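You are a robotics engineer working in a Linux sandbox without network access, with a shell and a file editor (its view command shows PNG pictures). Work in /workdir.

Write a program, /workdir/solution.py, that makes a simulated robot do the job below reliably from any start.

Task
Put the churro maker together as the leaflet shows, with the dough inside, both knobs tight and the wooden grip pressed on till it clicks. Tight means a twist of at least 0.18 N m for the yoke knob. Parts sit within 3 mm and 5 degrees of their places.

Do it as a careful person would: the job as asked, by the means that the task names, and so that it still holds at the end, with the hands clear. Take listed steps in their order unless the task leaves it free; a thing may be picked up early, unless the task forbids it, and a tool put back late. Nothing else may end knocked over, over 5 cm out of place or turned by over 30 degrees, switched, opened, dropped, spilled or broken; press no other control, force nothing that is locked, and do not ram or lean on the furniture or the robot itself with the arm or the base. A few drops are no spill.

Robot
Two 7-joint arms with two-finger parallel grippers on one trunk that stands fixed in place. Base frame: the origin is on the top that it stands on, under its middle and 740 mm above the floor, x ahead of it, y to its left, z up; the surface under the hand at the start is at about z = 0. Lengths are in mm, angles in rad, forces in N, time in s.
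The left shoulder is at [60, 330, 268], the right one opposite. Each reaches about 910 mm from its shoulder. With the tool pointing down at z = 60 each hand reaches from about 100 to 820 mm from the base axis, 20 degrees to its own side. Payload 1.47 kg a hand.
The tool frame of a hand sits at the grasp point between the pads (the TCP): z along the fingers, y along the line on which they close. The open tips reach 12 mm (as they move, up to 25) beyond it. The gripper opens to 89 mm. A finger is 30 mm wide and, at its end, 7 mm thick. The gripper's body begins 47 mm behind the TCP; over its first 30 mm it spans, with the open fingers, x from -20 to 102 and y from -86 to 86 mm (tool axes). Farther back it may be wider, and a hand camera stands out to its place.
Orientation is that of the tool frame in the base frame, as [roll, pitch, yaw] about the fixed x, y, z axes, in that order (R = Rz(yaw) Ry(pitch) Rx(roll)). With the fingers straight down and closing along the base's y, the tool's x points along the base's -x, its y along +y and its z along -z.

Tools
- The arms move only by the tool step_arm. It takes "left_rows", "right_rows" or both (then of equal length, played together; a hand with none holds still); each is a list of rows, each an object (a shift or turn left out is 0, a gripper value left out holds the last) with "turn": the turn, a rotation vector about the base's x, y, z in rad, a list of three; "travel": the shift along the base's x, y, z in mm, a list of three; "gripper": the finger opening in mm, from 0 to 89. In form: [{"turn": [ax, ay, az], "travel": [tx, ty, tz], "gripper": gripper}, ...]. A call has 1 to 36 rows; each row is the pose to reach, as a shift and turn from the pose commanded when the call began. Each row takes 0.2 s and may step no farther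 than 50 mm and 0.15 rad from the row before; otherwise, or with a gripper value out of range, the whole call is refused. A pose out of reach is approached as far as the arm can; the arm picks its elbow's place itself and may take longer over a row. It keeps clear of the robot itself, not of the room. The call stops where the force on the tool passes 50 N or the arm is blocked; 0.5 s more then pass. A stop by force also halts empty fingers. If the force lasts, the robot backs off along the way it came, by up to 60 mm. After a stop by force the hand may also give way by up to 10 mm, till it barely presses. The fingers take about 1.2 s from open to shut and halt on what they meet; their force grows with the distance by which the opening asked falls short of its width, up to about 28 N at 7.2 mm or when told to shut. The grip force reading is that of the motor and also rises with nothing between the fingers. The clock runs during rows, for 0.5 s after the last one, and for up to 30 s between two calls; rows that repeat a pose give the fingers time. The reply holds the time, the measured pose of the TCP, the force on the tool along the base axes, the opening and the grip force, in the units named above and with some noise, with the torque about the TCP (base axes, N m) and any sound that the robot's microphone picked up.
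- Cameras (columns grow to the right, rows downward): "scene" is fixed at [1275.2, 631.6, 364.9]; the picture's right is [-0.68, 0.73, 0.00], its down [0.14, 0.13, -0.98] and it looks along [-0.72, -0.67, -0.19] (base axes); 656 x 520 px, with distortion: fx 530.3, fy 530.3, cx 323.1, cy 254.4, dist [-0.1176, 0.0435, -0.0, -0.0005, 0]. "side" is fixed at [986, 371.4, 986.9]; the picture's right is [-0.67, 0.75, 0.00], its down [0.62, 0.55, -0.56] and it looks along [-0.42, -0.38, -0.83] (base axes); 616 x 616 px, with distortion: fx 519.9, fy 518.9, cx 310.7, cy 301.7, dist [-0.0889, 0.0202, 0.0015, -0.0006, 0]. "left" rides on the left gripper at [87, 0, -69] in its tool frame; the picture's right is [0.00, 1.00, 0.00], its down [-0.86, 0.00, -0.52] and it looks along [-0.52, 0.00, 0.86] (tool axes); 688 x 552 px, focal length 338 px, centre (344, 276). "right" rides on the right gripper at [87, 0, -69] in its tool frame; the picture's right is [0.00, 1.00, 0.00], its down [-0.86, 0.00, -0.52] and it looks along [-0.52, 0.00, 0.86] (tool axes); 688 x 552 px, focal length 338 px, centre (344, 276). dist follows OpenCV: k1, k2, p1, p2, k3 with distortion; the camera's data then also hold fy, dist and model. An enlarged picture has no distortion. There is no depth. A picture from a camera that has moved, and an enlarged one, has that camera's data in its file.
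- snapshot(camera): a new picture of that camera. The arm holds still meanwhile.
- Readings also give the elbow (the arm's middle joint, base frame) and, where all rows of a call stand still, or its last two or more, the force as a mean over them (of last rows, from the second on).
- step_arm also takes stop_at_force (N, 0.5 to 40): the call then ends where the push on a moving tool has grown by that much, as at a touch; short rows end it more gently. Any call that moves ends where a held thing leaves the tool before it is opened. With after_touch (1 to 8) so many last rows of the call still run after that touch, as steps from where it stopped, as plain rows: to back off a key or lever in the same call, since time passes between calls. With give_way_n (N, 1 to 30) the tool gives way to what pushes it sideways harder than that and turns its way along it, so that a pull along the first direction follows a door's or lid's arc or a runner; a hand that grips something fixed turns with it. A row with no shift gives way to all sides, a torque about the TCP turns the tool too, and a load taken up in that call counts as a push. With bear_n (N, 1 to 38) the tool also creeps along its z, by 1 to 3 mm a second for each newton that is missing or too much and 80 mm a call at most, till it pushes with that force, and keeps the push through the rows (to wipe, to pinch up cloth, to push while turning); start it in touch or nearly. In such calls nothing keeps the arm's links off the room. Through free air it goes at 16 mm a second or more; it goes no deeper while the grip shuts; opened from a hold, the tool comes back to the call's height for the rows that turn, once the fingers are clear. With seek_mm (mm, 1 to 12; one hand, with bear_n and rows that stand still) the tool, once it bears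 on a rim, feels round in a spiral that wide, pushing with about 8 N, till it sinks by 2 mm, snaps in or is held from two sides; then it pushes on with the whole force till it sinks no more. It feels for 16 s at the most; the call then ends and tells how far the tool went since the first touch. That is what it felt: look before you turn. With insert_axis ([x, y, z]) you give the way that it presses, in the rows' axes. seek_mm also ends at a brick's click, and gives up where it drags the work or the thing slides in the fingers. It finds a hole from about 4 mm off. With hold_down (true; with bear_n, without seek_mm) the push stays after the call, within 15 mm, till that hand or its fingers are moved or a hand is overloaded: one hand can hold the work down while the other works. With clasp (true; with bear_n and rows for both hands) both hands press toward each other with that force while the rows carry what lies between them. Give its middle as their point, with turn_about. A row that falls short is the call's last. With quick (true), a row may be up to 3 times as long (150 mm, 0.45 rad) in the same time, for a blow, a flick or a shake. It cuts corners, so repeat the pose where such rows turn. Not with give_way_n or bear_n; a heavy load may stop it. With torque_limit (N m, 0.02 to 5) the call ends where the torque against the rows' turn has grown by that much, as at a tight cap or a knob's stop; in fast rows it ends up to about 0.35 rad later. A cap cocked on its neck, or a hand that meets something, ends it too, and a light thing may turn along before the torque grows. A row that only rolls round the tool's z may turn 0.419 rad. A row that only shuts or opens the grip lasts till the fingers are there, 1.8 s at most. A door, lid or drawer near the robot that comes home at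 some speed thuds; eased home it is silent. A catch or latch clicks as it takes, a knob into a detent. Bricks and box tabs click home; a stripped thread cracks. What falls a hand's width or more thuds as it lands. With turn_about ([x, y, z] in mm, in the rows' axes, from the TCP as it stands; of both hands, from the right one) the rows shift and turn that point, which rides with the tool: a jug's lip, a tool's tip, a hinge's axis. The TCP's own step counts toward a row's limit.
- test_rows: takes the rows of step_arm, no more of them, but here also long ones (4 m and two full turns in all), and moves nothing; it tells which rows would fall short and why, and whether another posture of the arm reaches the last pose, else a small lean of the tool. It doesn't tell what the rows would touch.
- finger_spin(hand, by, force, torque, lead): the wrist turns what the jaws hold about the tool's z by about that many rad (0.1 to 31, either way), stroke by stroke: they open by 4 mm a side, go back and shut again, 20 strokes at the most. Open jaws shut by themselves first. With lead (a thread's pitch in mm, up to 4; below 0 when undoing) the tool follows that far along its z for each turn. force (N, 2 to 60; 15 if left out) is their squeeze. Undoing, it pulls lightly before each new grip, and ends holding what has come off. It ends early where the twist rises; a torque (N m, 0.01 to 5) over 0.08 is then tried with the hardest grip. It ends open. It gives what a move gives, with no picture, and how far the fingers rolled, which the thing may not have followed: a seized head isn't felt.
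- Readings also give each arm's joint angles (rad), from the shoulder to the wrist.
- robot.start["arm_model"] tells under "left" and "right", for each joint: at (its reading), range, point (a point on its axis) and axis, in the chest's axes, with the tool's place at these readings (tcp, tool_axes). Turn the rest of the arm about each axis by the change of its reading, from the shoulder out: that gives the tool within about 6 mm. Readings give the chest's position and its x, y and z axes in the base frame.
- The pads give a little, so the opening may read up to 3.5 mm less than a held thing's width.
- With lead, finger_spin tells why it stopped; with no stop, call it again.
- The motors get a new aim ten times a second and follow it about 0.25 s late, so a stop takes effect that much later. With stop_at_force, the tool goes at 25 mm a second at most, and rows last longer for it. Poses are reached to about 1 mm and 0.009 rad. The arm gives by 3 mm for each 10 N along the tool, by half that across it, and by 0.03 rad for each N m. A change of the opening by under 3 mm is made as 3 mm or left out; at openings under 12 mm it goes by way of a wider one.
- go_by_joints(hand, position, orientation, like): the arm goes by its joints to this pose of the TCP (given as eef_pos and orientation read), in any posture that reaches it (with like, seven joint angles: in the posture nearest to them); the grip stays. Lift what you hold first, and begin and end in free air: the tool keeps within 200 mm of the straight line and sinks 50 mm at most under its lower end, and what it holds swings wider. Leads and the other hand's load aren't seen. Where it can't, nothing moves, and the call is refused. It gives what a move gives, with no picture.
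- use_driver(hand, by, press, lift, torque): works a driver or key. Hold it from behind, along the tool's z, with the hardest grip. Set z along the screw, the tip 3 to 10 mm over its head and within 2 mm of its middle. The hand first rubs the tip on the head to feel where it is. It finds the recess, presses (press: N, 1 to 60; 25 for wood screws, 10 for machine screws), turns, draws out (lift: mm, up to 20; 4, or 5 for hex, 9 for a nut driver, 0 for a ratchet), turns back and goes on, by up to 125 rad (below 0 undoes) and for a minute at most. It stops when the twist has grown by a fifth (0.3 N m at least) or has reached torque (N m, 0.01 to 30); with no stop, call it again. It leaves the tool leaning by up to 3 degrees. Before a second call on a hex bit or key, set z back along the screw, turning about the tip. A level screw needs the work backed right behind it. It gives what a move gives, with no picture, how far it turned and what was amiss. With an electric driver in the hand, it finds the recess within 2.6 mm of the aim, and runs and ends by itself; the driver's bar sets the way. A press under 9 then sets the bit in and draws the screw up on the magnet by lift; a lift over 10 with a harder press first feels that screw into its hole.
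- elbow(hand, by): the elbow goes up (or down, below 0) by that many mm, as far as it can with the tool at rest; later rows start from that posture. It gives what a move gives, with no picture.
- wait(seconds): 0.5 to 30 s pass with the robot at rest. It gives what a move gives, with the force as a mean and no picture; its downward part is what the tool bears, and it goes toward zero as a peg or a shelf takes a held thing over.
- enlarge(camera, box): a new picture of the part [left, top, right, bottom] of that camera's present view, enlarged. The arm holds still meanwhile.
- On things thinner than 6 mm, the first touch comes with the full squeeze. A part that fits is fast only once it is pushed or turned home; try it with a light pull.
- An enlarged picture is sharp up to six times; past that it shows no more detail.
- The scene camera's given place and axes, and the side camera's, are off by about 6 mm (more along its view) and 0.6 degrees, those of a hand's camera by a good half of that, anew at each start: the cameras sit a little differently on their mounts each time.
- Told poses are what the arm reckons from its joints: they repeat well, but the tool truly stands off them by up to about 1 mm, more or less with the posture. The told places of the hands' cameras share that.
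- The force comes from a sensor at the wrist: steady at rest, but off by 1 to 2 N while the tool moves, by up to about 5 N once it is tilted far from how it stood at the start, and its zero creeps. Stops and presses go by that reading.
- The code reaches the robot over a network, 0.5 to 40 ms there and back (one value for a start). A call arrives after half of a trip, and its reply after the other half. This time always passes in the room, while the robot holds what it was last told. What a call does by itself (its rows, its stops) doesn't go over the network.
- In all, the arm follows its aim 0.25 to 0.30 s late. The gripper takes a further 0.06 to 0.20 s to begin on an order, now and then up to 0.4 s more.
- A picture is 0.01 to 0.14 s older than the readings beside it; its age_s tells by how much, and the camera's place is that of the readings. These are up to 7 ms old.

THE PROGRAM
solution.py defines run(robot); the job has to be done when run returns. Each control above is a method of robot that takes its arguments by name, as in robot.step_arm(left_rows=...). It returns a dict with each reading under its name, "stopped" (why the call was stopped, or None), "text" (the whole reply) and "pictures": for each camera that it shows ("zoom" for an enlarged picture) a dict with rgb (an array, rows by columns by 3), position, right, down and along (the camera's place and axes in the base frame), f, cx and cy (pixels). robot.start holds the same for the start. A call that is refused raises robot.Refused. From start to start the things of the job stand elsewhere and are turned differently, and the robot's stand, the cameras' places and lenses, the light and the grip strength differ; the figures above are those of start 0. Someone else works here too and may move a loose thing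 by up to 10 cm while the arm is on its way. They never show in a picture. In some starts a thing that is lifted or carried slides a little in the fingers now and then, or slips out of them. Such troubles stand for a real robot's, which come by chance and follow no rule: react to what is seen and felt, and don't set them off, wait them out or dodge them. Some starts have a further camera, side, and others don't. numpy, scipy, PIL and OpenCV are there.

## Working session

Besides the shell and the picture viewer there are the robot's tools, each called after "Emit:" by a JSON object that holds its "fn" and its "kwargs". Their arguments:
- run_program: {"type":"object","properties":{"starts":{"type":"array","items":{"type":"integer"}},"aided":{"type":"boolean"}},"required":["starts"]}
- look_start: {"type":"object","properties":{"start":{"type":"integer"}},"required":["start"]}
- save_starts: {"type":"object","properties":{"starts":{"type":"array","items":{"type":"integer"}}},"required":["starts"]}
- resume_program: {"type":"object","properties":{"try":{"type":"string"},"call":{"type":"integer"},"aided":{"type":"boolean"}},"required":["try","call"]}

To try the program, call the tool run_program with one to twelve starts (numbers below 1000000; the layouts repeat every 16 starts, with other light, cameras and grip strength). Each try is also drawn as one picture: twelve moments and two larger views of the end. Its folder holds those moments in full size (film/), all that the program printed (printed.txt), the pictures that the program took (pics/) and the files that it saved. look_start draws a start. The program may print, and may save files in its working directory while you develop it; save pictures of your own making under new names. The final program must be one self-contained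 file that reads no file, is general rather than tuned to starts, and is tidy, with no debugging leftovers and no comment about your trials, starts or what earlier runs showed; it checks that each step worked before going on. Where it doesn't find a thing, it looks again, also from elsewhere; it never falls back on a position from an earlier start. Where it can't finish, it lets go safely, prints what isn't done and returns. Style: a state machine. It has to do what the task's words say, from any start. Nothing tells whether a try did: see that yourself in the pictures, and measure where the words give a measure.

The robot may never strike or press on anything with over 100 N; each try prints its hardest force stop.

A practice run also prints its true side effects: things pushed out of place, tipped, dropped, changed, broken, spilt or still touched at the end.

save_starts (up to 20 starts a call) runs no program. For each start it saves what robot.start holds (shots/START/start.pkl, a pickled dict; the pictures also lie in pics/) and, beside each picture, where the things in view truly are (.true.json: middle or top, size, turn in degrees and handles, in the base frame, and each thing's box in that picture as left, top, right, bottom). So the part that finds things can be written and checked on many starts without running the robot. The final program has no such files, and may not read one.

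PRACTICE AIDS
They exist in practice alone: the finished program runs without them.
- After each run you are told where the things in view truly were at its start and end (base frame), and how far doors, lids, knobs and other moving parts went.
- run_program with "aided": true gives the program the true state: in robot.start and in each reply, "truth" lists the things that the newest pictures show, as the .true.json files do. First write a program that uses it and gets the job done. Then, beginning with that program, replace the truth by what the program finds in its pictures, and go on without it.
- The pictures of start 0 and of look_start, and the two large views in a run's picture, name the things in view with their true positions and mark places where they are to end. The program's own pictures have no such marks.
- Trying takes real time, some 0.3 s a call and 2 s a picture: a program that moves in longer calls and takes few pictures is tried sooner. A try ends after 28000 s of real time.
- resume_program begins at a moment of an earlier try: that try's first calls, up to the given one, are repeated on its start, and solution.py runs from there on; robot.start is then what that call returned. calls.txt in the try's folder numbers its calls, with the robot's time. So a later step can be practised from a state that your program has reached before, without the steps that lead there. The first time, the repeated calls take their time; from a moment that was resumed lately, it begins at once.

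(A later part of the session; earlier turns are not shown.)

Emit:
{"fn": "run_program", "kwargs": {"starts": [81,82,83,86,87,89,90,91,93,95], "aided": true}}

```text
start 81: the program ran to its end; ended at 1068 s after 426 calls; force stops 0; side effects: none; picture: runs/029_start81/film.png
truly, at the start (base frame, mm): star nozzle middle [732.0, -145.0, 34.0], turned 162.0 degrees; dough barrel middle [695.0, -4.0, 55.0], turned 70.0 degrees; roll of dough middle [577.0, 55.0, 41.0], turned 27.0 degrees; plunger middle [323.0, -221.0, 49.0], turned -14.0 degrees; yoke bar middle [310.0, 50.0, 30.0], turned -180.0 degrees; yoke knob middle [376.0, -2.0, 23.0], turned -137.0 degrees; yoke knob middle [90.0, -70.0, 13.0], turned -82.0 degrees; plunger grip middle [180.0, -135.0, 29.0], turned 1.0 degrees; churro maker frame middle [510.0, -55.0, 98.0], turned -180.0 degrees; churro work board middle [510.0, -25.0, 19.0], turned -180.0 degrees
truly, at the end (base frame, mm): star nozzle middle [509.0, -55.0, 68.0], turned 107.0 degrees; dough barrel middle [510.0, -54.0, 115.0], turned 77.0 degrees; roll of dough middle [510.0, -56.0, 101.0], turned 19.0 degrees; plunger middle [511.0, -55.0, 175.0], turned -67.0 degrees; yoke bar middle [510.0, -55.0, 163.0], turned 180.0 degrees; yoke knob middle [566.0, -55.0, 180.0], turned -114.0 degrees; yoke knob middle [454.0, -55.0, 180.0], turned -8.0 degrees; plunger grip middle [511.0, -55.0, 223.0], turned 19.0 degrees
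0.  -135.4   12. ] tilt 0.0 yaw -1 | in tool [ 0.6 -0.3 70.9] tilt 0.0 yaw -77 | true err [ 0.  -0.4 -0.5] tilt 0
    #393 step_arm p [180.4, -135.7, 46.1] F [-0.6, 0.1, 0.0] T [-0.05, -0.1, 0.05] w 62.1 sq 0.1 []
    cost 11 hold [-0.4  0.  34.1] tilt 0.0 yaw 0 w 44.9 sq 27.1 F [-0.9  0.1 -0.1]
[1013.8 #394 cpu 205] LIFT grip left
[1015.2 #395 cpu 205] CARRY grip left
[1020.0 #397 cpu 205] INSERT grip left
    fit_076 grip 0.84 [510.3 -54.8 238.8] tilt 0.2 yaw -60 | in tool [-0.4  0.  34.6] tilt 0.0 yaw 0 | true err [ 0.2  0.3 -0.7] tilt 0
    fit_077 grip 0.83 [510.7 -55.4 239. ] tilt 1.4 yaw -60 | in tool [ 0.4  0.  34.4] tilt 1.2 yaw -0 | true err [ 0.4 -0.1 -0.5] tilt 0
    fit_078 plunger 0.81 [510.4 -54.5 130. ] tilt 0.0 yaw 0 | in tool [ -1.   -0.2 143.4] tilt 0.2 yaw -60 | true err [ 0.4  0.5 -0. ] tilt 0
    #401 step_arm p [511.0, -54.9, 241.1] F [-0.8, -0.3, 1.8] T [-0.01, -0.14, 0.04] w 44.9 sq 27.1 []
[1025.0 #401 cpu 205] HOLD_ROD grip left
    #407 step_arm p [507.9, -65.5, 186.8] F [2.1, -0.7, -0.1] T [0.01, 0.1, 0.4] w 28.1 sq 0.0 []
[1039.0 #408 cpu 205] PRESS grip left
    #409 step_arm p [510.8, -54.9, 241.2] F [-0.7, -0.4, 2.9] T [-0.03, -0.1, 0.05] w 44.9 sq 28.1 []
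    #410 step_arm p [511.4, -55.1, 240.5] F [-1.4, -0.1, 5.5] T [-0.01, -0.09, 0.06] w 44.9 sq 27.3 []
    #411 step_arm p [511.6, -54.9, 241.7] F [-1.4, -0.2, 7.0] T [0.0, -0.09, 0.04] w 44.9 sq 27.4 []
    #412 step_arm p [511.5, -55.0, 241.7] F [-1.0, 0.2, 10.6] T [0.02, -0.07, 0.04] w 44.9 sq 27.1 []
    #413 step_arm p [511.6, -55.2, 241.8] F [-0.7, 0.0, 10.1] T [-0.01, -0.07, 0.04] w 44.9 sq 27.7 []
    #414 step_arm p [511.8, -55.0, 241.0] F [-2.8, 0.4, 12.4] T [0.0, 0.02, 0.04] w 44.9 sq 27.1 []
    #415 step_arm p [511.8, -55.0, 241.3] F [-3.2, 0.4, 13.5] T [0.0, -0.01, 0.04] w 44.9 sq 27.0 []
    #416 step_arm p [511.8, -55.2, 240.1] F [-4.1, 0.9, 15.8] T [0.02, 0.11, 0.06] w 44.9 sq 26.9 ['heard: snap']
    #417 step_arm p [511.8, -55.2, 240.0] F [-4.5, 1.1, 15.6] T [-0.01, 0.03, 0.06] w 44.9 sq 27.2 []
[1047.4 #417 cpu 205] RELEASE grip left
[1062.4 #424 cpu 205] VERIFY grip left
    fit_079 grip 0.88 [511.3 -55.5 207. ] tilt 0.0 yaw 0 | in tool [ 0.7 -0.3 59.8] tilt 0.2 yaw -60 | true err [ 0.3 -0.5  0.5] tilt 0
    fit_080 grip 0.90 [511.8 -55.8 206.8] tilt 1.4 yaw 0 | in tool [ 1.3 -0.5 59.9] tilt 1.6 yaw -60 | true err [ 0.4 -0.6  0.3] tilt 0
[1062.4 #425 cpu 205] NEXT_PART grip left
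[1062.4 #425 cpu 205] FINISH grip left
The churro maker is put together.

start 82: the program ran to its end; ended at 838 s after 297 calls; force stops 0; side effects: none; picture: runs/029_start82/film.png
truly, at the start (base frame, mm): star nozzle middle [734.0, -81.0, 34.0], turned 78.0 degrees; dough barrel middle [868.0, -26.0, 55.0], turned 34.0 degrees; roll of dough middle [614.0, 65.0, 41.0], turned 29.0 degrees; plunger middle [325.0, -177.0, 57.0], turned 58.0 degrees; yoke bar middle [310.0, 50.0, 30.0], turned -180.0 degrees; yoke knob middle [253.0, 2.0, 23.0], turned -24.0 degrees; yoke knob middle [241.0, -132.0, 23.0], turned -141.0 degrees; plunger grip middle [165.0, -146.0, 29.0], turned -169.0 degrees; churro maker frame middle [510.0, -55.0, 98.0], turned -180.0 degrees; churro work board middle [510.0, -25.0, 19.0], turned -180.0 degrees
truly, at the end (base frame, mm): star nozzle middle [511.0, -55.0, 68.0], turned 84.0 degrees; dough barrel middle [510.0, -55.0, 115.0], turned 50.0 degrees; roll of dough middle [511.0, -53.0, 101.0], turned 17.0 degrees; plunger middle [510.0, -56.0, 175.0], turned 52.0 degrees; yoke bar middle [509.0, -55.0, 163.0], turned 180.0 degrees; yoke knob middle [566.0, -55.0, 180.0], turned -63.0 degrees; yoke knob middle [454.0, -55.0, 180.0], turned -136.0 degrees; plunger grip middle [510.0, -56.0, 223.0], turned -159.0 degrees
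], 0), (0.65, [164.0, -145.0, 32.0], 20), (0.63, [165.0, -144.0, 32.0], 20)]
    at [ 165.3 -145.5   12. ] tilt 0.0 yaw -1  | true err [ 0.3  0.5 -0.5] tilt 0
[ 773.2 #261 cpu 150] GRASP grip left
    fit_067 grip 0.93 [ 165.5 -145.8   12. ] tilt 0.0 yaw 4 | in tool [ 0.5 -0.7 71.4] tilt 0.1 yaw -74 | true err [ 0.5  0.2 -0.5] tilt 0
    #266 step_arm p [165.8, -145.9, 46.5] F [1.1, 0.5, -0.5] T [-0.06, 0.16, 0.01] w 62.1 sq 0.0 []
    cost 17 hold [-0.1  0.  34.5] tilt 0.1 yaw 0 w 45.1 sq 27.8 F [1.2 0.5 0.1]
[ 786.2 #267 cpu 150] LIFT grip left
[ 787.7 #268 cpu 150] CARRY grip left
[ 792.7 #270 cpu 150] INSERT grip left
    fit_068 grip 0.85 [510.6 -53.9 239.3] tilt 0.1 yaw -60 | in tool [-0.1 -0.1 34.4] tilt 0.1 yaw -0 | true err [ 0.6  0.2 -0.2] tilt 0
    fit_069 grip 0.82 [510.9 -54.4 239.4] tilt 1.2 yaw -60 | in tool [ 0.5 -0.1 34.3] tilt 1.0 yaw -0 | true err [ 0.7 -0.1 -0.1] tilt 0
    fit_070 plunger 0.84 [510.3 -54.7 130. ] tilt 0.0 yaw 0 | in tool [  0.1   0.5 143.7] tilt 0.2 yaw -60 | true err [ 0.3  1.3 -0. ] tilt 0
    #274 step_arm p [510.6, -55.1, 240.7] F [1.2, 0.4, 1.3] T [-0.12, 0.21, -0.01] w 45.1 sq 28.2 []
[ 797.7 #274 cpu 151] HOLD_ROD grip left
    #280 step_arm p [506.6, -64.4, 187.6] F [-1.0, -0.8, 0.5] T [-0.04, -0.01, -0.12] w 28.1 sq 0.1 []
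[ 811.4 #281 cpu 151] PRESS grip left
    #282 step_arm p [510.4, -55.2, 240.4] F [0.4, 0.3, 1.0] T [-0.1, 0.21, 0.0] w 45.1 sq 27.3 []
    #283 step_arm p [510.5, -55.4, 240.1] F [0.0, 0.4, 3.6] T [-0.09, 0.23, 0.0] w 45.1 sq 27.5 []
    #284 step_arm p [510.6, -55.3, 241.2] F [-0.4, 0.5, 5.4] T [-0.1, 0.25, 0.0] w 45.1 sq 27.6 []
    #285 step_arm p [510.8, -55.6, 240.6] F [-1.2, 0.8, 8.3] T [-0.06, 0.27, 0.0] w 45.1 sq 27.6 []
    #286 step_arm p [511.2, -55.8, 241.3] F [-1.4, 0.6, 9.9] T [-0.04, 0.27, 0.0] w 45.1 sq 27.5 []
    #287 step_arm p [510.8, -55.6, 240.8] F [-1.6, 0.5, 11.7] T [-0.12, 0.42, 0.02] w 45.1 sq 27.2 ['heard: snap']
    #288 step_arm p [510.8, -55.6, 240.8] F [-1.7, 0.4, 12.2] T [-0.1, 0.4, 0.02] w 45.1 sq 27.2 []
[ 817.7 #288 cpu 151] RELEASE grip left
[ 832.9 #295 cpu 151] VERIFY grip left
    fit_071 grip 0.90 [511.1 -55.5 207. ] tilt 0.0 yaw 0 | in tool [ 0.3 -0.2 61.7] tilt 0.2 yaw -60 | true err [1.1 0.5 0.5] tilt 0
    fit_072 grip 0.89 [511.5 -55.9 207.2] tilt 1.2 yaw 0 | in tool [ 0.9 -0.4 61.5] tilt 1.4 yaw -60 | true err [1.3 0.3 0.7] tilt 0
[ 832.9 #296 cpu 151] NEXT_PART grip left
[ 832.9 #296 cpu 151] FINISH grip left
The churro maker is put together.

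start 83: the program ran to its end; ended at 1964 s after 844 calls; force stops 0; side effects: cm dough broken; picture: runs/029_start83/film.png
truly, at the start (base frame, mm): star nozzle middle [459.0, -203.0, 22.0], turned 29.0 degrees; dough barrel middle [812.0, -74.0, 55.0], turned 102.0 degrees; roll of dough middle [736.0, 94.0, 41.0], turned -14.0 degrees; plunger middle [286.0, -168.0, 57.0], turned 37.0 degrees; yoke bar middle [310.0, 50.0, 30.0], turned -180.0 degrees; yoke knob middle [231.0, -7.0, 23.0], turned -43.0 degrees; yoke knob middle [129.0, -105.0, 23.0], turned 149.0 degrees; plunger grip middle [196.0, -138.0, 29.0], turned 171.0 degrees; churro maker frame middle [510.0, -55.0, 98.0], turned -180.0 degrees; churro work board middle [510.0, -25.0, 19.0], turned -180.0 degrees
truly, at the end (base frame, mm): star nozzle middle [510.0, -54.0, 68.0], turned -19.0 degrees; dough barrel middle [511.0, -54.0, 115.0], turned 117.0 degrees; roll of dough middle [510.0, -56.0, 101.0], turned -39.0 degrees; plunger middle [511.0, -55.0, 175.0], turned 56.0 degrees; yoke bar middle [511.0, -54.0, 163.0], turned -180.0 degrees; yoke knob middle [566.0, -55.0, 180.0], turned -34.0 degrees; yoke knob middle [454.0, -55.0, 180.0], turned 103.0 degrees; plunger grip middle [301.0, -94.0, 29.0], turned -179.0 degrees
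st: right hand would fall short: row 19, 20, 21, 22, 23, 24 (row 19: joint 3, 7 at its end (1 is at the shoulder); short by 7.0 mm and 0.925 rad; another posture of
    search plunger []
    search plunger [(0.04, [359.0, 346.0, 49.0], 19)]
    search plunger []
    search plunger []
    search plunger [(0.24, [576.0, -312.0, 14.0], 102), (0.23, [554.0, -234.0, 14.0], 102), (0.22, [575.0, -311.0, 15.0], 102)]
    search plunger []
    search plunger [(0.31, [545.0, -381.0, 14.0], 102), (0.29, [546.0, -381.0, 14.0], 101), (0.28, [542.0, -381.0, 14.0], 102)]
    search plunger [(0.22, [382.0, 392.0, 14.0], 102), (0.21, [380.0, 392.0, 14.0], 102), (0.19, [393.0, 387.0, 14.0], 102)]
LOCATE: the plunger is not to be seen
[1763.1 #743 cpu 541] RECOVER plunger right
[1778.4 #747 cpu 541] NEXT_PART plunger right
[1778.4 #747 cpu 541] LOCATE plunger right
    test: right hand would fall short: row 18, 19, 20, 21, 22, 23, 24, 25 (row 18: joint 3, 7 at its end (1 is at the shoulder); short by 5.0 mm and 0.873 rad; another po
    search plunger []
    search plunger []
    search plunger []
    search plunger []
    search plunger [(0.25, [577.0, -311.0, 14.0], 102), (0.24, [577.0, -310.0, 15.0], 102), (0.23, [554.0, -234.0, 14.0], 102)]
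    search plunger []
    search plunger [(0.3, [545.0, -381.0, 14.0], 102), (0.29, [546.0, -381.0, 14.0], 101), (0.26, [660.0, -397.0, 49.0], 19)]
    search plunger [(0.23, [381.0, 392.0, 14.0], 102), (0.22, [381.0, 392.0, 14.0], 102), (0.2, [310.0, 392.0, 14.0], 102)]
LOCATE: the plunger is not to be seen
[1856.5 #792 cpu 571] RECOVER plunger right
[1872.2 #796 cpu 572] NEXT_PART plunger right
[1872.2 #796 cpu 572] LOCATE plunger right
    test: right hand would fall short: row 18, 19, 20, 21, 22, 23, 24, 25 (row 18: joint 3, 7 at its end (1 is at the shoulder); short by 5.0 mm and 0.873 rad; another po
    search plunger []
    search plunger []
    search plunger []
    search plunger []
    search plunger [(0.24, [577.0, -312.0, 14.0], 102), (0.23, [577.0, -311.0, 14.0], 102), (0.22, [566.0, -291.0, 14.0], 102)]
    search plunger []
    search plunger [(0.31, [663.0, -333.0, 14.0], 102), (0.29, [663.0, -333.0, 14.0], 101), (0.27, [540.0, -380.0, 14.0], 102)]
    search plunger [(0.24, [382.0, 392.0, 14.0], 102), (0.22, [382.0, 391.0, 15.0], 102), (0.17, [334.0, 371.0, 14.0], 102)]
LOCATE: the plunger is not to be seen
[1949.9 #841 cpu 601] GIVE_UP plunger right
[1959.8 #843 cpu 601] FINISH plunger right
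Not done: plunger, grip

start 86: the program ran to its end; ended at 820 s after 276 calls; force stops 0; side effects: none; picture: runs/029_start86/film.png
truly, at the start (base frame, mm): star nozzle middle [687.0, -148.0, 34.0], turned 103.0 degrees; dough barrel middle [789.0, -83.0, 55.0], turned 87.0 degrees; roll of dough middle [573.0, 91.0, 41.0], turned 80.0 degrees; plunger middle [442.0, -162.0, 57.0], turned -88.0 degrees; yoke bar middle [310.0, 50.0, 30.0], turned -180.0 degrees; yoke knob middle [190.0, -183.0, 23.0], turned 155.0 degrees; yoke knob middle [146.0, -45.0, 23.0], turned -3.0 degrees; plunger grip middle [363.0, -43.0, 29.0], turned -104.0 degrees; churro maker frame middle [510.0, -55.0, 98.0], turned -180.0 degrees; churro work board middle [510.0, -25.0, 19.0], turned -180.0 degrees; leaflet middle [749.0, -330.0, 133.0], turned 179.0 degrees
truly, at the end (base frame, mm): star nozzle middle [511.0, -55.0, 68.0], turned 72.0 degrees; dough barrel middle [510.0, -56.0, 115.0], turned 102.0 degrees; roll of dough middle [510.0, -54.0, 101.0], turned 66.0 degrees; plunger middle [510.0, -55.0, 175.0], turned -78.0 degrees; yoke bar middle [510.0, -55.0, 163.0], turned 180.0 degrees; yoke knob middle [566.0, -55.0, 180.0], turned -179.0 degrees; yoke knob middle [454.0, -55.0, 180.0], turned 12.0 degrees; plunger grip middle [510.0, -55.0, 223.0], turned -76.0 degrees
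.0], 0), (0.53, [363.0, -41.0, 32.0], 20), (0.5, [362.0, -43.0, 32.0], 20)]
    at [363.6 -42.6  12. ] tilt 0.0 yaw 3  | true err [ 0.6  0.4 -0.5] tilt 0
[ 754.9 #240 cpu 136] GRASP grip right
    fit_048 grip 0.87 [364.2 -42.2  12. ] tilt 0.0 yaw 5 | in tool [ 0.2  0.9 71.8] tilt 0.1 yaw 27 | true err [ 1.2  0.8 -0.5] tilt 0
    #245 step_arm p [364.0, -42.3, 46.4] F [0.3, -0.1, 0.2] T [-0.01, 0.05, 0.03] w 61.6 sq 0.0 []
    cost 1 hold [ 0.1  0.  34.7] tilt 0.0 yaw 0 w 45.5 sq 27.4 F [0.4 0.1 0.4]
[ 768.7 #246 cpu 137] LIFT grip right
[ 770.1 #247 cpu 137] CARRY grip right
[ 773.8 #249 cpu 137] INSERT grip right
    fit_049 grip 0.76 [511.3 -55.  238.3] tilt 0.3 yaw 60 | in tool [ 0.1  0.2 35.3] tilt 0.0 yaw 0 | true err [ 1.2  1.1 -0.2] tilt 1
    fit_050 grip 0.81 [511.2 -55.1 238.2] tilt 0.9 yaw 60 | in tool [ 0.   0.2 35.4] tilt 0.9 yaw -0 | true err [ 1.   0.7 -0.3] tilt 1
    fit_051 plunger 0.83 [511.4 -54.2 130. ] tilt 0.0 yaw -0 | in tool [  1.   -0.7 143.6] tilt 0.3 yaw 60 | true err [ 0.4 -0.2  0. ] tilt 0
    #253 step_arm p [511.7, -53.1, 240.8] F [0.2, 0.1, 1.5] T [0.01, 0.03, 0.03] w 45.5 sq 27.5 []
[ 779.1 #253 cpu 137] HOLD_ROD grip right
    #259 step_arm p [508.8, -45.1, 186.9] F [-0.4, -0.1, 0.1] T [-0.12, 0.04, 0.16] w 28.0 sq 0.2 []
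[ 793.5 #260 cpu 137] PRESS grip right
    #261 step_arm p [511.6, -53.0, 241.0] F [-1.4, 0.2, 1.8] T [0.02, 0.06, 0.03] w 45.5 sq 27.5 []
    #262 step_arm p [511.2, -53.2, 240.6] F [-1.3, 0.0, 4.9] T [0.02, 0.07, 0.04] w 45.5 sq 27.1 []
    #263 step_arm p [511.5, -52.9, 242.0] F [-2.0, -0.3, 7.4] T [0.0, 0.1, 0.04] w 45.5 sq 28.0 []
    #264 step_arm p [511.5, -52.8, 241.2] F [-3.0, 0.3, 9.2] T [0.0, 0.14, 0.04] w 45.5 sq 27.8 []
    #265 step_arm p [511.6, -52.6, 241.7] F [-3.0, 0.3, 10.7] T [0.01, 0.16, 0.04] w 45.5 sq 27.8 []
    #266 step_arm p [511.5, -52.5, 240.2] F [-4.0, -0.8, 12.3] T [0.05, 0.31, 0.06] w 45.5 sq 27.3 ['heard: snap']
    #267 step_arm p [511.5, -52.5, 240.2] F [-4.2, -0.7, 12.2] T [0.01, 0.27, 0.04] w 45.5 sq 27.2 []
[ 800.2 #267 cpu 137] RELEASE grip right
[ 815.5 #274 cpu 137] VERIFY grip right
    fit_052 grip 0.79 [510.8 -54.1 207. ] tilt 0.0 yaw -0 | in tool [-0.9 -0.5 62.4] tilt 0.6 yaw 60 | true err [0.8 0.9 0.5] tilt 0
    fit_053 grip 0.86 [511.  -53.7 206.3] tilt 1.5 yaw -0 | in tool [-0.5 -0.4 63.1] tilt 2.1 yaw 60 | true err [ 0.8  0.9 -0.2] tilt 0
[ 815.5 #275 cpu 137] NEXT_PART grip right
[ 815.5 #275 cpu 137] FINISH grip right
The churro maker is put together.

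start 87: the program ran to its end; ended at 865 s after 311 calls; force stops 0; side effects: none; picture: runs/029_start87/film.png
truly, at the start (base frame, mm): star nozzle middle [518.0, -209.0, 22.0], turned -118.0 degrees; dough barrel middle [805.0, -90.0, 55.0], turned 111.0 degrees; roll of dough middle [742.0, 103.0, 41.0], turned 68.0 degrees; plunger middle [295.0, -180.0, 57.0], turned -54.0 degrees; yoke bar middle [310.0, 50.0, 30.0], turned -180.0 degrees; yoke knob middle [129.0, 10.0, 23.0], turned 163.0 degrees; yoke knob middle [187.0, -132.0, 23.0], turned 106.0 degrees; plunger grip middle [360.0, -14.0, 29.0], turned -139.0 degrees; churro maker frame middle [510.0, -55.0, 98.0], turned -180.0 degrees; churro work board middle [510.0, -25.0, 19.0], turned -180.0 degrees
truly, at the end (base frame, mm): star nozzle middle [510.0, -55.0, 68.0], turned -115.0 degrees; dough barrel middle [510.0, -55.0, 115.0], turned 109.0 degrees; roll of dough middle [512.0, -54.0, 101.0], turned 48.0 degrees; plunger middle [510.0, -55.0, 175.0], turned -28.0 degrees; yoke bar middle [510.0, -54.0, 163.0], turned 180.0 degrees; yoke knob middle [454.0, -55.0, 180.0], turned 98.0 degrees; yoke knob middle [566.0, -55.0, 180.0], turned 123.0 degrees; plunger grip middle [510.0, -55.0, 223.0], turned -170.0 degrees
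-12.7  12. ] tilt 0.0 yaw 0 | in tool [-0.  -0.2 71.5] tilt 0.2 yaw 90 | true err [-0.3  1.3 -0.5] tilt 0
    #278 step_arm p [360.1, -13.0, 46.8] F [-0.3, 0.4, 0.5] T [-0.05, -0.05, -0.01] w 62.0 sq 0.0 []
    cost 2 hold [ 0.5  0.  35. ] tilt 0.2 yaw 0 w 45.6 sq 26.9 F [-0.2  0.5  0.4]
[ 811.6 #279 cpu 150] LIFT grip right
[ 813.2 #280 cpu 150] CARRY grip right
[ 817.1 #282 cpu 150] INSERT grip right
    fit_057 grip 0.75 [510.  -54.2 239.1] tilt 0.4 yaw 60 | in tool [ 0.5 -0.2 35.2] tilt 0.2 yaw 0 | true err [-0.1  1.9 -0.4] tilt 1
    fit_058 grip 0.81 [509.9 -54.3 239. ] tilt 1.0 yaw 60 | in tool [ 0.4 -0.2 35.3] tilt 1.1 yaw 0 | true err [-0.3  1.6 -0.5] tilt 1
    fit_059 plunger 0.78 [509.5 -54.2 130. ] tilt 0.0 yaw -0 | in tool [  0.7  -1.4 144.3] tilt 0.4 yaw 60 | true err [-0.5  0.8  0. ] tilt 0
    #286 step_arm p [509.8, -53.9, 241.2] F [-0.2, 0.6, 1.7] T [-0.1, -0.03, 0.0] w 45.6 sq 27.8 []
[ 822.2 #286 cpu 151] HOLD_ROD grip right
    #292 step_arm p [508.5, -43.8, 187.0] F [0.2, 0.7, 0.6] T [0.07, 0.03, -0.02] w 28.0 sq 0.0 []
[ 836.7 #293 cpu 151] PRESS grip right
    #294 step_arm p [509.9, -53.7, 241.4] F [-0.4, 0.6, 2.2] T [-0.05, -0.07, 0.0] w 45.6 sq 27.6 []
    #295 step_arm p [510.1, -53.5, 241.1] F [-0.6, 0.7, 4.7] T [-0.04, -0.05, 0.01] w 45.6 sq 27.5 []
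    #296 step_arm p [510.3, -53.6, 242.0] F [-0.6, 0.6, 6.1] T [-0.03, -0.01, 0.0] w 45.6 sq 27.7 []
    #297 step_arm p [510.5, -53.4, 241.6] F [-1.5, 0.2, 9.0] T [-0.04, 0.01, -0.01] w 45.6 sq 27.8 []
    #298 step_arm p [510.5, -53.4, 242.3] F [-2.3, -0.3, 10.9] T [-0.07, 0.05, 0.0] w 45.6 sq 27.2 []
    #299 step_arm p [510.7, -53.2, 241.9] F [-3.3, -0.7, 13.2] T [-0.11, 0.07, -0.01] w 45.6 sq 28.3 []
    #300 step_arm p [510.8, -52.9, 242.1] F [-3.8, -0.8, 13.9] T [-0.06, 0.02, 0.0] w 45.6 sq 28.0 []
    #301 step_arm p [510.8, -53.2, 241.3] F [-3.9, -0.6, 15.7] T [-0.07, 0.1, -0.01] w 45.6 sq 27.9 ['heard: snap']
    #302 step_arm p [510.8, -53.1, 241.2] F [-3.6, -0.4, 15.4] T [-0.09, 0.15, 0.0] w 45.6 sq 27.6 []
[ 845.2 #302 cpu 151] RELEASE grip right
[ 860.6 #309 cpu 151] VERIFY grip right
    fit_060 grip 0.84 [509.7 -53.9 207. ] tilt 0.0 yaw -0 | in tool [ 0.2 -0.2 59.8] tilt 1.1 yaw 60 | true err [-0.3  1.1  0.5] tilt 0
    fit_061 grip 0.88 [510.2 -53.2 206.9] tilt 1.8 yaw -0 | in tool [ 1.1 -0.2 59.9] tilt 2.9 yaw 60 | true err [-0.1  1.4  0.4] tilt 0
[ 860.6 #310 cpu 151] NEXT_PART grip right
[ 860.6 #310 cpu 151] FINISH grip right
The churro maker is put together.

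start 89: the program ran to its end; ended at 887 s after 319 calls; force stops 0; side effects: none; picture: runs/029_start89/film.png
truly, at the start (base frame, mm): star nozzle middle [728.0, -112.0, 34.0], turned -106.0 degrees; dough barrel middle [845.0, -66.0, 55.0], turned 82.0 degrees; roll of dough middle [440.0, 54.0, 41.0], turned 17.0 degrees; plunger middle [613.0, -180.0, 57.0], turned 93.0 degrees; yoke bar middle [310.0, 50.0, 30.0], turned -180.0 degrees; yoke knob middle [270.0, -100.0, 23.0], turned -58.0 degrees; yoke knob middle [140.0, -135.0, 23.0], turned 38.0 degrees; plunger grip middle [162.0, 1.0, 29.0], turned 4.0 degrees; churro maker frame middle [510.0, -55.0, 98.0], turned -180.0 degrees; churro work board middle [510.0, -25.0, 19.0], turned -180.0 degrees
truly, at the end (base frame, mm): star nozzle middle [511.0, -55.0, 68.0], turned -83.0 degrees; dough barrel middle [510.0, -56.0, 115.0], turned 85.0 degrees; roll of dough middle [510.0, -56.0, 101.0], turned 8.0 degrees; plunger middle [510.0, -55.0, 175.0], turned 107.0 degrees; yoke bar middle [510.0, -55.0, 163.0], turned -180.0 degrees; yoke knob middle [566.0, -55.0, 180.0], turned -89.0 degrees; yoke knob middle [454.0, -55.0, 180.0], turned 34.0 degrees; plunger grip middle [510.0, -55.0, 223.0], turned -4.0 degrees

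    fit_054 grip 0.92 [162.5   1.1  12. ] tilt 0.0 yaw 6 | in tool [ 0.1  0.  71.9] tilt 0.2 yaw 51 | true err [ 0.5  0.1 -0.5] tilt 0
    #286 step_arm p [162.7, 0.8, 46.6] F [0.3, 0.0, 0.0] T [0.0, 0.06, 0.01] w 61.6 sq 0.1 []
    cost 7 hold [-0.2  0.  34.9] tilt 0.2 yaw 0 w 45.1 sq 26.5 F [ 0.1 -0.1  0. ]
[ 833.0 #287 cpu 163] LIFT grip right
[ 834.4 #288 cpu 163] CARRY grip right
[ 839.5 #290 cpu 163] INSERT grip right
    fit_055 grip 0.74 [510.1 -55.1 238.2] tilt 0.1 yaw 50 | in tool [-0.2 -0.  35.3] tilt 0.2 yaw -0 | true err [ 0.2 -0.1 -0.3] tilt 0
    fit_056 grip 0.81 [510.4 -54.9 238.4] tilt 1.4 yaw 50 | in tool [ 0.1  0.  35.1] tilt 1.6 yaw -0 | true err [ 0.1 -0.2 -0.1] tilt 0
    fit_057 plunger 0.85 [510.7 -54.7 130. ] tilt 0.0 yaw 0 | in tool [  0.8   0.3 143.5] tilt 0.2 yaw 50 | true err [-0.3 -0.7 -0. ] tilt 0
    #294 step_arm p [510.9, -53.2, 241.5] F [0.2, 0.4, 1.2] T [0.03, 0.0, 0.01] w 45.1 sq 27.2 []
[ 844.5 #294 cpu 163] HOLD_ROD grip right
    #300 step_arm p [509.8, -44.9, 187.3] F [-0.4, 0.2, 0.2] T [0.01, 0.0, 0.07] w 27.9 sq 0.1 []
[ 859.1 #301 cpu 164] PRESS grip right
    #302 step_arm p [510.8, -53.3, 241.5] F [-0.3, 0.4, 1.3] T [0.0, -0.02, 0.01] w 45.1 sq 27.4 []
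    #303 step_arm p [510.8, -53.1, 240.6] F [-0.1, 0.3, 4.1] T [0.05, 0.0, 0.01] w 45.1 sq 27.2 []
    #304 step_arm p [511.2, -53.3, 241.9] F [-0.5, -0.2, 5.6] T [0.12, -0.03, 0.01] w 45.1 sq 27.5 []
    #305 step_arm p [511.5, -52.9, 241.1] F [-1.1, -0.5, 8.5] T [0.08, 0.0, 0.0] w 45.1 sq 27.5 []
    #306 step_arm p [511.8, -52.8, 242.2] F [-1.1, -1.0, 9.9] T [0.04, 0.05, 0.01] w 45.1 sq 27.1 []
    #307 step_arm p [512.4, -52.4, 241.3] F [-2.4, -1.0, 12.4] T [0.05, 0.07, -0.01] w 45.1 sq 27.4 []
    #308 step_arm p [512.2, -52.3, 241.7] F [-2.2, -1.1, 14.1] T [0.02, 0.1, 0.0] w 45.1 sq 26.7 []
    #309 step_arm p [511.9, -52.7, 240.8] F [-2.9, -1.9, 15.1] T [0.06, 0.16, 0.0] w 45.1 sq 27.6 ['heard: snap']
    #310 step_arm p [511.9, -52.7, 240.8] F [-2.8, -1.6, 15.0] T [0.07, 0.15, 0.0] w 45.1 sq 27.0 []
[ 867.6 #310 cpu 164] RELEASE grip right
[ 882.9 #317 cpu 164] VERIFY grip right
    fit_058 grip 0.82 [510.8 -54.7 207. ] tilt 0.0 yaw 0 | in tool [-0.4  0.7 60.3] tilt 1.6 yaw 50 | true err [0.8 0.3 0.5] tilt 0
    fit_059 grip 0.83 [511.5 -53.8 207.2] tilt 2.1 yaw 0 | in tool [ 0.8  0.7 60.1] tilt 3.7 yaw 50 | true err [1.1 0.8 0.7] tilt 0
[ 882.9 #318 cpu 164] NEXT_PART grip right
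[ 882.9 #318 cpu 164] FINISH grip right
The churro maker is put together.

start 90: the program ran to its end; ended at 871 s after 319 calls; force stops 0; side effects: none; picture: runs/029_start90/film.png
truly, at the start (base frame, mm): star nozzle middle [643.0, -129.0, 32.0], turned -147.0 degrees; dough barrel middle [861.0, 2.0, 55.0], turned -175.0 degrees; roll of dough middle [428.0, 53.0, 41.0], turned -119.0 degrees; plunger middle [381.0, -138.0, 57.0], turned -67.0 degrees; yoke bar middle [310.0, 50.0, 30.0], turned -180.0 degrees; yoke knob middle [212.0, -171.0, 23.0], turned -47.0 degrees; yoke knob middle [95.0, -3.0, 11.0], turned 129.0 degrees; plunger grip middle [181.0, -100.0, 29.0], turned 148.0 degrees; churro maker frame middle [510.0, -55.0, 98.0], turned -180.0 degrees; churro work board middle [510.0, -25.0, 19.0], turned -180.0 degrees
truly, at the end (base frame, mm): star nozzle middle [510.0, -55.0, 68.0], turned -144.0 degrees; dough barrel middle [510.0, -55.0, 115.0], turned 168.0 degrees; roll of dough middle [511.0, -56.0, 101.0], turned -127.0 degrees; plunger middle [511.0, -55.0, 175.0], turned -54.0 degrees; yoke bar middle [510.0, -54.0, 163.0], turned -180.0 degrees; yoke knob middle [566.0, -55.0, 180.0], turned -38.0 degrees; yoke knob middle [454.0, -55.0, 180.0], turned 162.0 degrees; plunger grip middle [511.0, -55.0, 223.0], turned 174.0 degrees
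 grip 0.83 [510.2 -54.4 239.9] tilt 0.2 yaw -60 | in tool [ 0.  -0.2 34.7] tilt 0.2 yaw 0 | true err [ 0.3 -0.4  0.4] tilt 1
    fit_058 grip 0.83 [510.5 -54.9 239.8] tilt 1.3 yaw -60 | in tool [ 0.6 -0.2 34.8] tilt 1.5 yaw -0 | true err [ 0.4 -0.5  0.3] tilt 1
    fit_059 plunger 0.83 [509.5 -54.5 130. ] tilt 0.0 yaw -0 | in tool [  0.1   0.1 144.6] tilt 0.3 yaw -60 | true err [-0.5  0.5  0. ] tilt 0
    #290 step_arm p [509.4, -55.5, 241.5] F [0.2, 0.3, 3.6] T [-0.03, 0.05, -0.02] w 45.1 sq 26.8 []
[ 824.5 #290 cpu 168] HOLD_ROD grip left
    #296 step_arm p [508.7, -65.2, 187.2] F [-0.4, 0.2, -0.6] T [0.07, -0.02, -0.07] w 28.3 sq 0.0 []
[ 838.4 #297 cpu 168] PRESS grip left
    #298 step_arm p [509.9, -55.4, 241.3] F [1.8, -0.3, 3.9] T [-0.05, -0.06, -0.02] w 45.1 sq 26.9 []
    #299 step_arm p [509.7, -55.3, 240.7] F [1.9, -0.4, 5.5] T [-0.08, -0.05, -0.02] w 45.1 sq 27.3 []
    #300 step_arm p [510.0, -55.4, 241.4] F [1.7, -0.2, 6.7] T [-0.07, -0.03, -0.02] w 45.1 sq 27.3 []
    #301 step_arm p [510.0, -55.5, 240.9] F [0.9, 0.3, 10.0] T [-0.01, 0.01, -0.02] w 45.1 sq 27.3 []
    #302 step_arm p [510.1, -55.5, 241.0] F [0.8, 0.4, 10.5] T [-0.03, 0.01, -0.01] w 45.1 sq 27.7 []
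    #303 step_arm p [510.4, -55.8, 240.7] F [-0.1, 1.4, 13.0] T [-0.02, 0.04, -0.02] w 45.1 sq 27.7 []
    #304 step_arm p [510.5, -55.9, 240.8] F [0.1, 1.2, 13.1] T [-0.02, 0.04, -0.02] w 45.1 sq 27.3 []
    #305 step_arm p [510.5, -55.9, 240.7] F [-0.1, 1.2, 15.7] T [-0.02, 0.03, -0.02] w 45.1 sq 27.3 []
    #306 step_arm p [510.9, -56.1, 241.1] F [-0.1, 1.5, 17.1] T [-0.02, 0.05, -0.02] w 45.1 sq 27.1 []
    #307 step_arm p [511.2, -56.4, 241.1] F [-1.2, 2.2, 19.5] T [0.03, 0.04, -0.02] w 45.1 sq 27.0 []
    #308 step_arm p [511.3, -56.4, 241.4] F [-1.2, 2.4, 20.2] T [0.02, 0.03, -0.02] w 45.1 sq 27.5 []
    #309 step_arm p [511.4, -56.5, 240.2] F [-1.8, 4.2, 22.0] T [0.0, 0.06, -0.07] w 45.1 sq 26.8 ['heard: snap']
    #310 step_arm p [511.3, -56.3, 240.1] F [-1.4, 2.5, 20.8] T [-0.07, 0.02, -0.05] w 45.1 sq 26.9 []
[ 850.5 #310 cpu 168] RELEASE grip left
[ 865.7 #317 cpu 168] VERIFY grip left
    fit_060 grip 0.87 [511.4 -55.7 207. ] tilt 0.0 yaw -0 | in tool [ 1.7 -0.5 55. ] tilt 0.2 yaw -60 | true err [ 0.4 -0.7  0.5] tilt 0
    fit_061 grip 0.89 [511.8 -56.  206.8] tilt 1.4 yaw -0 | in tool [ 2.2 -0.7 55.3] tilt 1.3 yaw -60 | true err [ 0.5 -0.8  0.2] tilt 0
[ 865.7 #318 cpu 168] NEXT_PART grip left
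[ 865.7 #318 cpu 168] FINISH grip left
The churro maker is put together.

start 91: the program ran to its end; ended at 816 s after 276 calls; force stops 0; side effects: none; picture: runs/029_start91/film.png
truly, at the start (base frame, mm): star nozzle middle [675.0, -159.0, 34.0], turned -24.0 degrees; dough barrel middle [698.0, 7.0, 55.0], turned -77.0 degrees; roll of dough middle [609.0, 119.0, 41.0], turned -124.0 degrees; plunger middle [366.0, -63.0, 57.0], turned -39.0 degrees; yoke bar middle [310.0, 50.0, 30.0], turned -180.0 degrees; yoke knob middle [236.0, -63.0, 23.0], turned -71.0 degrees; yoke knob middle [149.0, -66.0, 23.0], turned -32.0 degrees; plunger grip middle [272.0, -136.0, 29.0], turned -160.0 degrees; churro maker frame middle [510.0, -55.0, 98.0], turned -180.0 degrees; churro work board middle [510.0, -25.0, 19.0], turned -180.0 degrees
truly, at the end (base frame, mm): star nozzle middle [511.0, -54.0, 68.0], turned -40.0 degrees; dough barrel middle [510.0, -55.0, 115.0], turned -70.0 degrees; roll of dough middle [511.0, -55.0, 101.0], turned -145.0 degrees; plunger middle [509.0, -55.0, 175.0], turned -19.0 degrees; yoke bar middle [510.0, -55.0, 163.0], turned 180.0 degrees; yoke knob middle [454.0, -55.0, 180.0], turned -63.0 degrees; yoke knob middle [566.0, -55.0, 180.0], turned 0.0 degrees; plunger grip middle [509.0, -55.0, 223.0], turned -166.0 degrees
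270.0, -135.0, 32.0], 20), (0.53, [273.0, -136.0, 32.0], 20)]
    at [ 271. -136.   12.] tilt 0.0 yaw -0  | true err [-1.   0.  -0.5] tilt 0
[ 751.7 #240 cpu 147] GRASP grip right
    fit_048 grip 0.93 [ 271.6 -135.8   12. ] tilt 0.0 yaw 2 | in tool [ 0.5 -0.  71.5] tilt 0.2 yaw 54 | true err [-0.4  0.2 -0.5] tilt 0
    #245 step_arm p [271.5, -135.8, 46.5] F [0.5, -0.3, 0.1] T [0.03, 0.08, -0.01] w 61.6 sq 0.1 []
    cost 12 hold [ 0.   0.  34.6] tilt 0.2 yaw 0 w 45.1 sq 27.5 F [0.6 0.  0.6]
[ 763.9 #246 cpu 147] LIFT grip right
[ 765.3 #247 cpu 147] CARRY grip right
[ 769.8 #249 cpu 147] INSERT grip right
    fit_049 grip 0.78 [509.2 -55.1 238.4] tilt 0.3 yaw 50 | in tool [ 0.   0.  34.7] tilt 0.2 yaw -0 | true err [ 0.2 -0.2 -1.1] tilt 0
    fit_050 grip 0.80 [509.5 -54.9 238.6] tilt 1.4 yaw 50 | in tool [ 0.4  0.1 34.5] tilt 1.1 yaw -0 | true err [ 0.3 -0.2 -0.9] tilt 0
    fit_051 plunger 0.83 [509.9 -55.3 130. ] tilt 0.0 yaw -0 | in tool [ -0.1   1.3 143.1] tilt 0.4 yaw 50 | true err [-0.1 -0.3 -0. ] tilt 0
    #253 step_arm p [510.1, -55.3, 240.9] F [0.5, -0.2, 1.9] T [0.02, 0.04, -0.02] w 45.1 sq 27.1 []
[ 774.9 #253 cpu 147] HOLD_ROD grip right
    #259 step_arm p [509.2, -44.7, 187.3] F [-0.8, 0.8, 0.2] T [-0.04, 0.1, 0.13] w 28.1 sq 0.0 []
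[ 789.2 #260 cpu 147] PRESS grip right
    #261 step_arm p [510.0, -55.2, 240.9] F [-0.4, -0.1, 3.1] T [0.01, 0.09, -0.01] w 45.1 sq 26.9 []
    #262 step_arm p [510.3, -54.9, 240.3] F [-1.2, -0.8, 5.6] T [0.04, 0.09, -0.01] w 45.1 sq 27.2 []
    #263 step_arm p [510.4, -55.0, 241.5] F [-2.1, -1.0, 7.0] T [0.0, 0.13, -0.01] w 45.1 sq 27.8 []
    #264 step_arm p [510.3, -54.9, 240.8] F [-2.4, -0.8, 9.2] T [0.0, 0.13, -0.01] w 45.1 sq 27.3 []
    #265 step_arm p [510.4, -54.8, 241.4] F [-2.6, -0.7, 9.9] T [0.01, 0.15, -0.02] w 45.1 sq 27.5 []
    #266 step_arm p [510.0, -54.2, 240.2] F [-3.3, -1.2, 11.1] T [0.0, 0.22, -0.02] w 45.1 sq 27.1 ['heard: snap']
    #267 step_arm p [510.0, -54.2, 240.1] F [-3.2, -1.2, 11.2] T [0.02, 0.23, -0.01] w 45.1 sq 27.2 []
[ 795.9 #267 cpu 147] RELEASE grip right
[ 811.6 #274 cpu 148] VERIFY grip right
    fit_052 grip 0.84 [509.4 -54.7 207. ] tilt 0.0 yaw -0 | in tool [ 0.1 -0.5 62.2] tilt 0.3 yaw 50 | true err [0.4 0.3 0.5] tilt 0
    fit_053 grip 0.88 [509.9 -54.  206.8] tilt 1.8 yaw -0 | in tool [ 0.9 -0.6 62.4] tilt 1.9 yaw 50 | true err [0.6 0.6 0.3] tilt 0
[ 811.6 #275 cpu 148] NEXT_PART grip right
[ 811.6 #275 cpu 148] FINISH grip right
The churro maker is put together.

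start 93: the program ran to its end; ended at 834 s after 287 calls; force stops 0; side effects: none; picture: runs/029_start93/film.png
truly, at the start (base frame, mm): star nozzle middle [649.0, -167.0, 34.0], turned 104.0 degrees; dough barrel middle [820.0, -24.0, 55.0], turned -83.0 degrees; roll of dough middle [502.0, 60.0, 41.0], turned 170.0 degrees; plunger middle [322.0, -63.0, 57.0], turned -29.0 degrees; yoke bar middle [310.0, 50.0, 30.0], turned -180.0 degrees; yoke knob middle [208.0, -79.0, 23.0], turned -90.0 degrees; yoke knob middle [113.0, -80.0, 23.0], turned -86.0 degrees; plunger grip middle [194.0, -168.0, 29.0], turned 157.0 degrees; churro maker frame middle [510.0, -55.0, 98.0], turned -180.0 degrees; churro work board middle [510.0, -25.0, 19.0], turned -180.0 degrees; leaflet middle [825.0, -335.0, 133.0], turned -179.0 degrees
truly, at the end (base frame, mm): star nozzle middle [511.0, -54.0, 68.0], turned 111.0 degrees; dough barrel middle [511.0, -55.0, 115.0], turned -95.0 degrees; roll of dough middle [512.0, -56.0, 101.0], turned 159.0 degrees; plunger middle [511.0, -56.0, 175.0], turned -44.0 degrees; yoke bar middle [511.0, -55.0, 163.0], turned 180.0 degrees; yoke knob middle [566.0, -55.0, 180.0], turned -135.0 degrees; yoke knob middle [454.0, -55.0, 180.0], turned -91.0 degrees; plunger grip middle [511.0, -56.0, 223.0], turned 177.0 degrees
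0.02, 0.01] w 62.0 sq 0.1 []
    cost 16 hold [ 0.7  0.  34.7] tilt 0.1 yaw 0 w 45.2 sq 27.1 F [ 0.5 -0.5  0.1]
[ 777.5 #253 cpu 141] LIFT grip left
[ 779.1 #254 cpu 141] CARRY grip left
[ 784.0 #256 cpu 141] INSERT grip left
    fit_052 grip 0.80 [511.4 -54.2 237.9] tilt 0.1 yaw -60 | in tool [ 0.7 -0.2 35.4] tilt 0.1 yaw -0 | true err [ 1.4 -0.2 -0.6] tilt 0
    fit_053 grip 0.86 [510.3 -52.4 236.7] tilt 1.6 yaw -60 | in tool [-1.3 -0.1 36.6] tilt 1.4 yaw 0 | true err [ 0.5  1.1 -1.8] tilt 0
    fit_054 plunger 0.86 [510.8 -55.  130. ] tilt 0.0 yaw 0 | in tool [  1.5   0.9 143.3] tilt 0.2 yaw -60 | true err [ 0.8  0.  -0. ] tilt 0
    #260 step_arm p [511.2, -54.9, 242.3] F [0.0, -0.1, 1.0] T [0.09, 0.03, 0.01] w 45.2 sq 27.0 []
[ 789.3 #260 cpu 141] HOLD_ROD grip left
    #266 step_arm p [507.4, -63.9, 186.9] F [0.1, -0.1, 0.0] T [-0.02, 0.01, 0.03] w 28.0 sq 0.1 []
[ 803.5 #267 cpu 141] PRESS grip left
    #268 step_arm p [511.1, -54.9, 242.5] F [-0.7, 0.0, 1.8] T [0.13, 0.08, 0.01] w 45.2 sq 27.0 []
    #269 step_arm p [511.1, -54.9, 242.0] F [-1.3, 0.2, 4.5] T [0.14, 0.1, 0.01] w 45.2 sq 27.6 []
    #270 step_arm p [511.2, -55.1, 242.8] F [-1.8, 0.5, 6.7] T [0.16, 0.15, 0.0] w 45.2 sq 27.5 []
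    #271 step_arm p [511.6, -55.2, 242.6] F [-2.6, 0.6, 9.6] T [0.17, 0.18, 0.0] w 45.2 sq 27.6 []
    #272 step_arm p [511.7, -55.2, 243.0] F [-2.7, 0.7, 10.6] T [0.15, 0.17, 0.0] w 45.2 sq 27.4 []
    #273 step_arm p [511.9, -55.7, 242.6] F [-4.0, 1.4, 13.9] T [0.13, 0.23, 0.0] w 44.8 sq 27.5 []
    #274 step_arm p [511.8, -55.7, 242.7] F [-4.4, 1.3, 14.3] T [0.14, 0.24, 0.01] w 44.8 sq 27.8 []
    #275 step_arm p [511.7, -55.6, 242.4] F [-4.9, 0.9, 16.9] T [0.11, 0.21, 0.0] w 44.8 sq 26.6 []
    #276 step_arm p [511.6, -55.6, 242.6] F [-5.2, 1.1, 17.4] T [0.1, 0.23, 0.0] w 44.8 sq 27.5 []
    #277 step_arm p [512.0, -55.6, 241.4] F [-5.8, 2.1, 18.9] T [0.0, 0.26, -0.03] w 44.8 sq 27.8 ['heard: snap']
    #278 step_arm p [512.1, -55.6, 241.4] F [-6.0, 2.0, 18.9] T [-0.01, 0.26, -0.02] w 44.8 sq 27.3 []
[ 814.0 #278 cpu 141] RELEASE grip left
[ 829.3 #285 cpu 141] VERIFY grip left
    fit_055 grip 0.89 [512.  -56.1 207. ] tilt 0.0 yaw 0 | in tool [ 0.1 -0.2 57.7] tilt 1.4 yaw -60 | true err [ 1.  -0.1  0.5] tilt 0
    fit_056 grip 0.92 [512.4 -56.3 206.7] tilt 1.3 yaw 0 | in tool [ 0.6 -0.4 58. ] tilt 0.5 yaw -60 | true err [ 1.  -0.1  0.2] tilt 0
[ 829.3 #286 cpu 142] NEXT_PART grip left
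[ 829.3 #286 cpu 142] FINISH grip left
The churro maker is put together.

start 95: the program ran to its end; ended at 1000 s after 348 calls; force stops 0; side effects: none; picture: runs/029_start95/film.png
truly, at the start (base frame, mm): star nozzle middle [478.0, -181.0, 34.0], turned -143.0 degrees; dough barrel middle [776.0, -82.0, 55.0], turned 143.0 degrees; roll of dough middle [638.0, 77.0, 41.0], turned -42.0 degrees; plunger middle [350.0, -175.0, 57.0], turned 88.0 degrees; yoke bar middle [310.0, 50.0, 30.0], turned -180.0 degrees; yoke knob middle [128.0, 15.0, 23.0], turned -24.0 degrees; yoke knob middle [268.0, -134.0, 23.0], turned 144.0 degrees; plunger grip middle [160.0, -101.0, 29.0], turned 119.0 degrees; churro maker frame middle [510.0, -55.0, 98.0], turned -180.0 degrees; churro work board middle [510.0, -25.0, 19.0], turned -180.0 degrees; leaflet middle [777.0, -320.0, 133.0], turned -175.0 degrees
truly, at the end (base frame, mm): star nozzle middle [511.0, -54.0, 68.0], turned -108.0 degrees; dough barrel middle [511.0, -54.0, 115.0], turned 145.0 degrees; roll of dough middle [512.0, -54.0, 101.0], turned -61.0 degrees; plunger middle [511.0, -54.0, 175.0], turned 105.0 degrees; yoke bar middle [510.0, -54.0, 163.0], turned 180.0 degrees; yoke knob middle [566.0, -55.0, 180.0], turned -83.0 degrees; yoke knob middle [454.0, -55.0, 180.0], turned 147.0 degrees; plunger grip middle [511.0, -54.0, 223.0], turned 128.0 degrees
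, [161.0, -103.0, 32.0], 20), (0.57, [159.0, -100.0, 32.0], 20)]
    at [ 160.6 -100.9   12. ] tilt 0.0 yaw 2  | true err [ 0.6  0.1 -0.5] tilt 0
[ 936.2 #312 cpu 230] GRASP grip left
    fit_053 grip 0.91 [ 160.7 -101.3   12. ] tilt 0.0 yaw 2 | in tool [ 0.5 -0.3 71.4] tilt 0.1 yaw -82 | true err [ 0.7 -0.3 -0.5] tilt 0
    #317 step_arm p [160.7, -101.5, 46.0] F [0.1, -0.6, 0.0] T [0.09, 0.04, 0.01] w 62.0 sq 0.0 []
    cost 9 hold [-0.3  0.  34.9] tilt 0.1 yaw 0 w 45.5 sq 27.1 F [ 0.4 -0.3  0.2]
[ 947.7 #318 cpu 231] LIFT grip left
[ 949.1 #319 cpu 231] CARRY grip left
[ 954.1 #321 cpu 231] INSERT grip left
    fit_054 grip 0.85 [511.4 -54.7 238.3] tilt 0.4 yaw -70 | in tool [-0.3 -0.4 35.8] tilt 0.1 yaw -0 | true err [ 0.3 -0.6 -1.2] tilt 1
    fit_055 grip 0.84 [511.5 -55.1 238.4] tilt 1.3 yaw -70 | in tool [ 0.2 -0.3 35.7] tilt 1.1 yaw -0 | true err [ 0.4 -0.7 -1.1] tilt 1
    fit_056 plunger 0.88 [510.9 -54.8 130. ] tilt 0.0 yaw -180 | in tool [ -0.7   0.5 144.1] tilt 0.3 yaw 110 | true err [-0.1  0.2  0. ] tilt 0
    #325 step_arm p [510.2, -55.4, 242.2] F [0.4, -0.2, 1.9] T [0.06, 0.08, 0.0] w 45.5 sq 27.4 []
[ 959.2 #325 cpu 231] HOLD_ROD grip left
    #331 step_arm p [507.1, -63.6, 187.0] F [-0.3, -0.7, 0.3] T [-0.07, 0.02, 0.01] w 28.0 sq 0.0 []
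[ 973.5 #332 cpu 231] PRESS grip left
    #333 step_arm p [510.5, -55.6, 242.1] F [-0.2, -0.2, 2.5] T [0.04, 0.05, 0.0] w 45.5 sq 27.4 []
    #334 step_arm p [510.7, -55.7, 241.6] F [-1.1, 0.2, 5.4] T [0.05, 0.08, 0.0] w 45.5 sq 27.7 []
    #335 step_arm p [510.6, -56.0, 242.9] F [-1.2, 0.3, 7.4] T [0.01, 0.12, 0.0] w 45.5 sq 27.4 []
    #336 step_arm p [510.7, -56.0, 242.6] F [-1.7, 0.1, 9.8] T [0.03, 0.12, 0.01] w 45.5 sq 27.3 []
    #337 step_arm p [510.7, -55.9, 243.2] F [-1.9, 0.2, 11.1] T [0.04, 0.12, 0.01] w 45.5 sq 27.4 []
    #338 step_arm p [510.7, -55.7, 242.1] F [-3.2, 0.7, 12.6] T [0.07, 0.18, 0.0] w 45.5 sq 27.2 ['heard: snap']
    #339 step_arm p [510.8, -55.8, 242.0] F [-3.4, 0.9, 12.9] T [0.08, 0.17, 0.0] w 45.5 sq 27.0 []
[ 980.2 #339 cpu 231] RELEASE grip left
[ 995.2 #346 cpu 231] VERIFY grip left
    fit_057 grip 0.87 [511.5 -54.9 207. ] tilt 0.0 yaw -180 | in tool [ 0.1 -0.6 61.9] tilt 0.2 yaw 110 | true err [ 0.5 -0.9  0.5] tilt 0
    fit_058 grip 0.91 [511.6 -54.9 206.3] tilt 0.9 yaw -180 | in tool [ 0.1 -0.8 62.6] tilt 0.7 yaw 110 | true err [ 0.5 -0.7 -0.2] tilt 0
[ 995.2 #347 cpu 231] NEXT_PART grip left
[ 995.2 #347 cpu 231] FINISH grip left
The churro maker is put together.
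```

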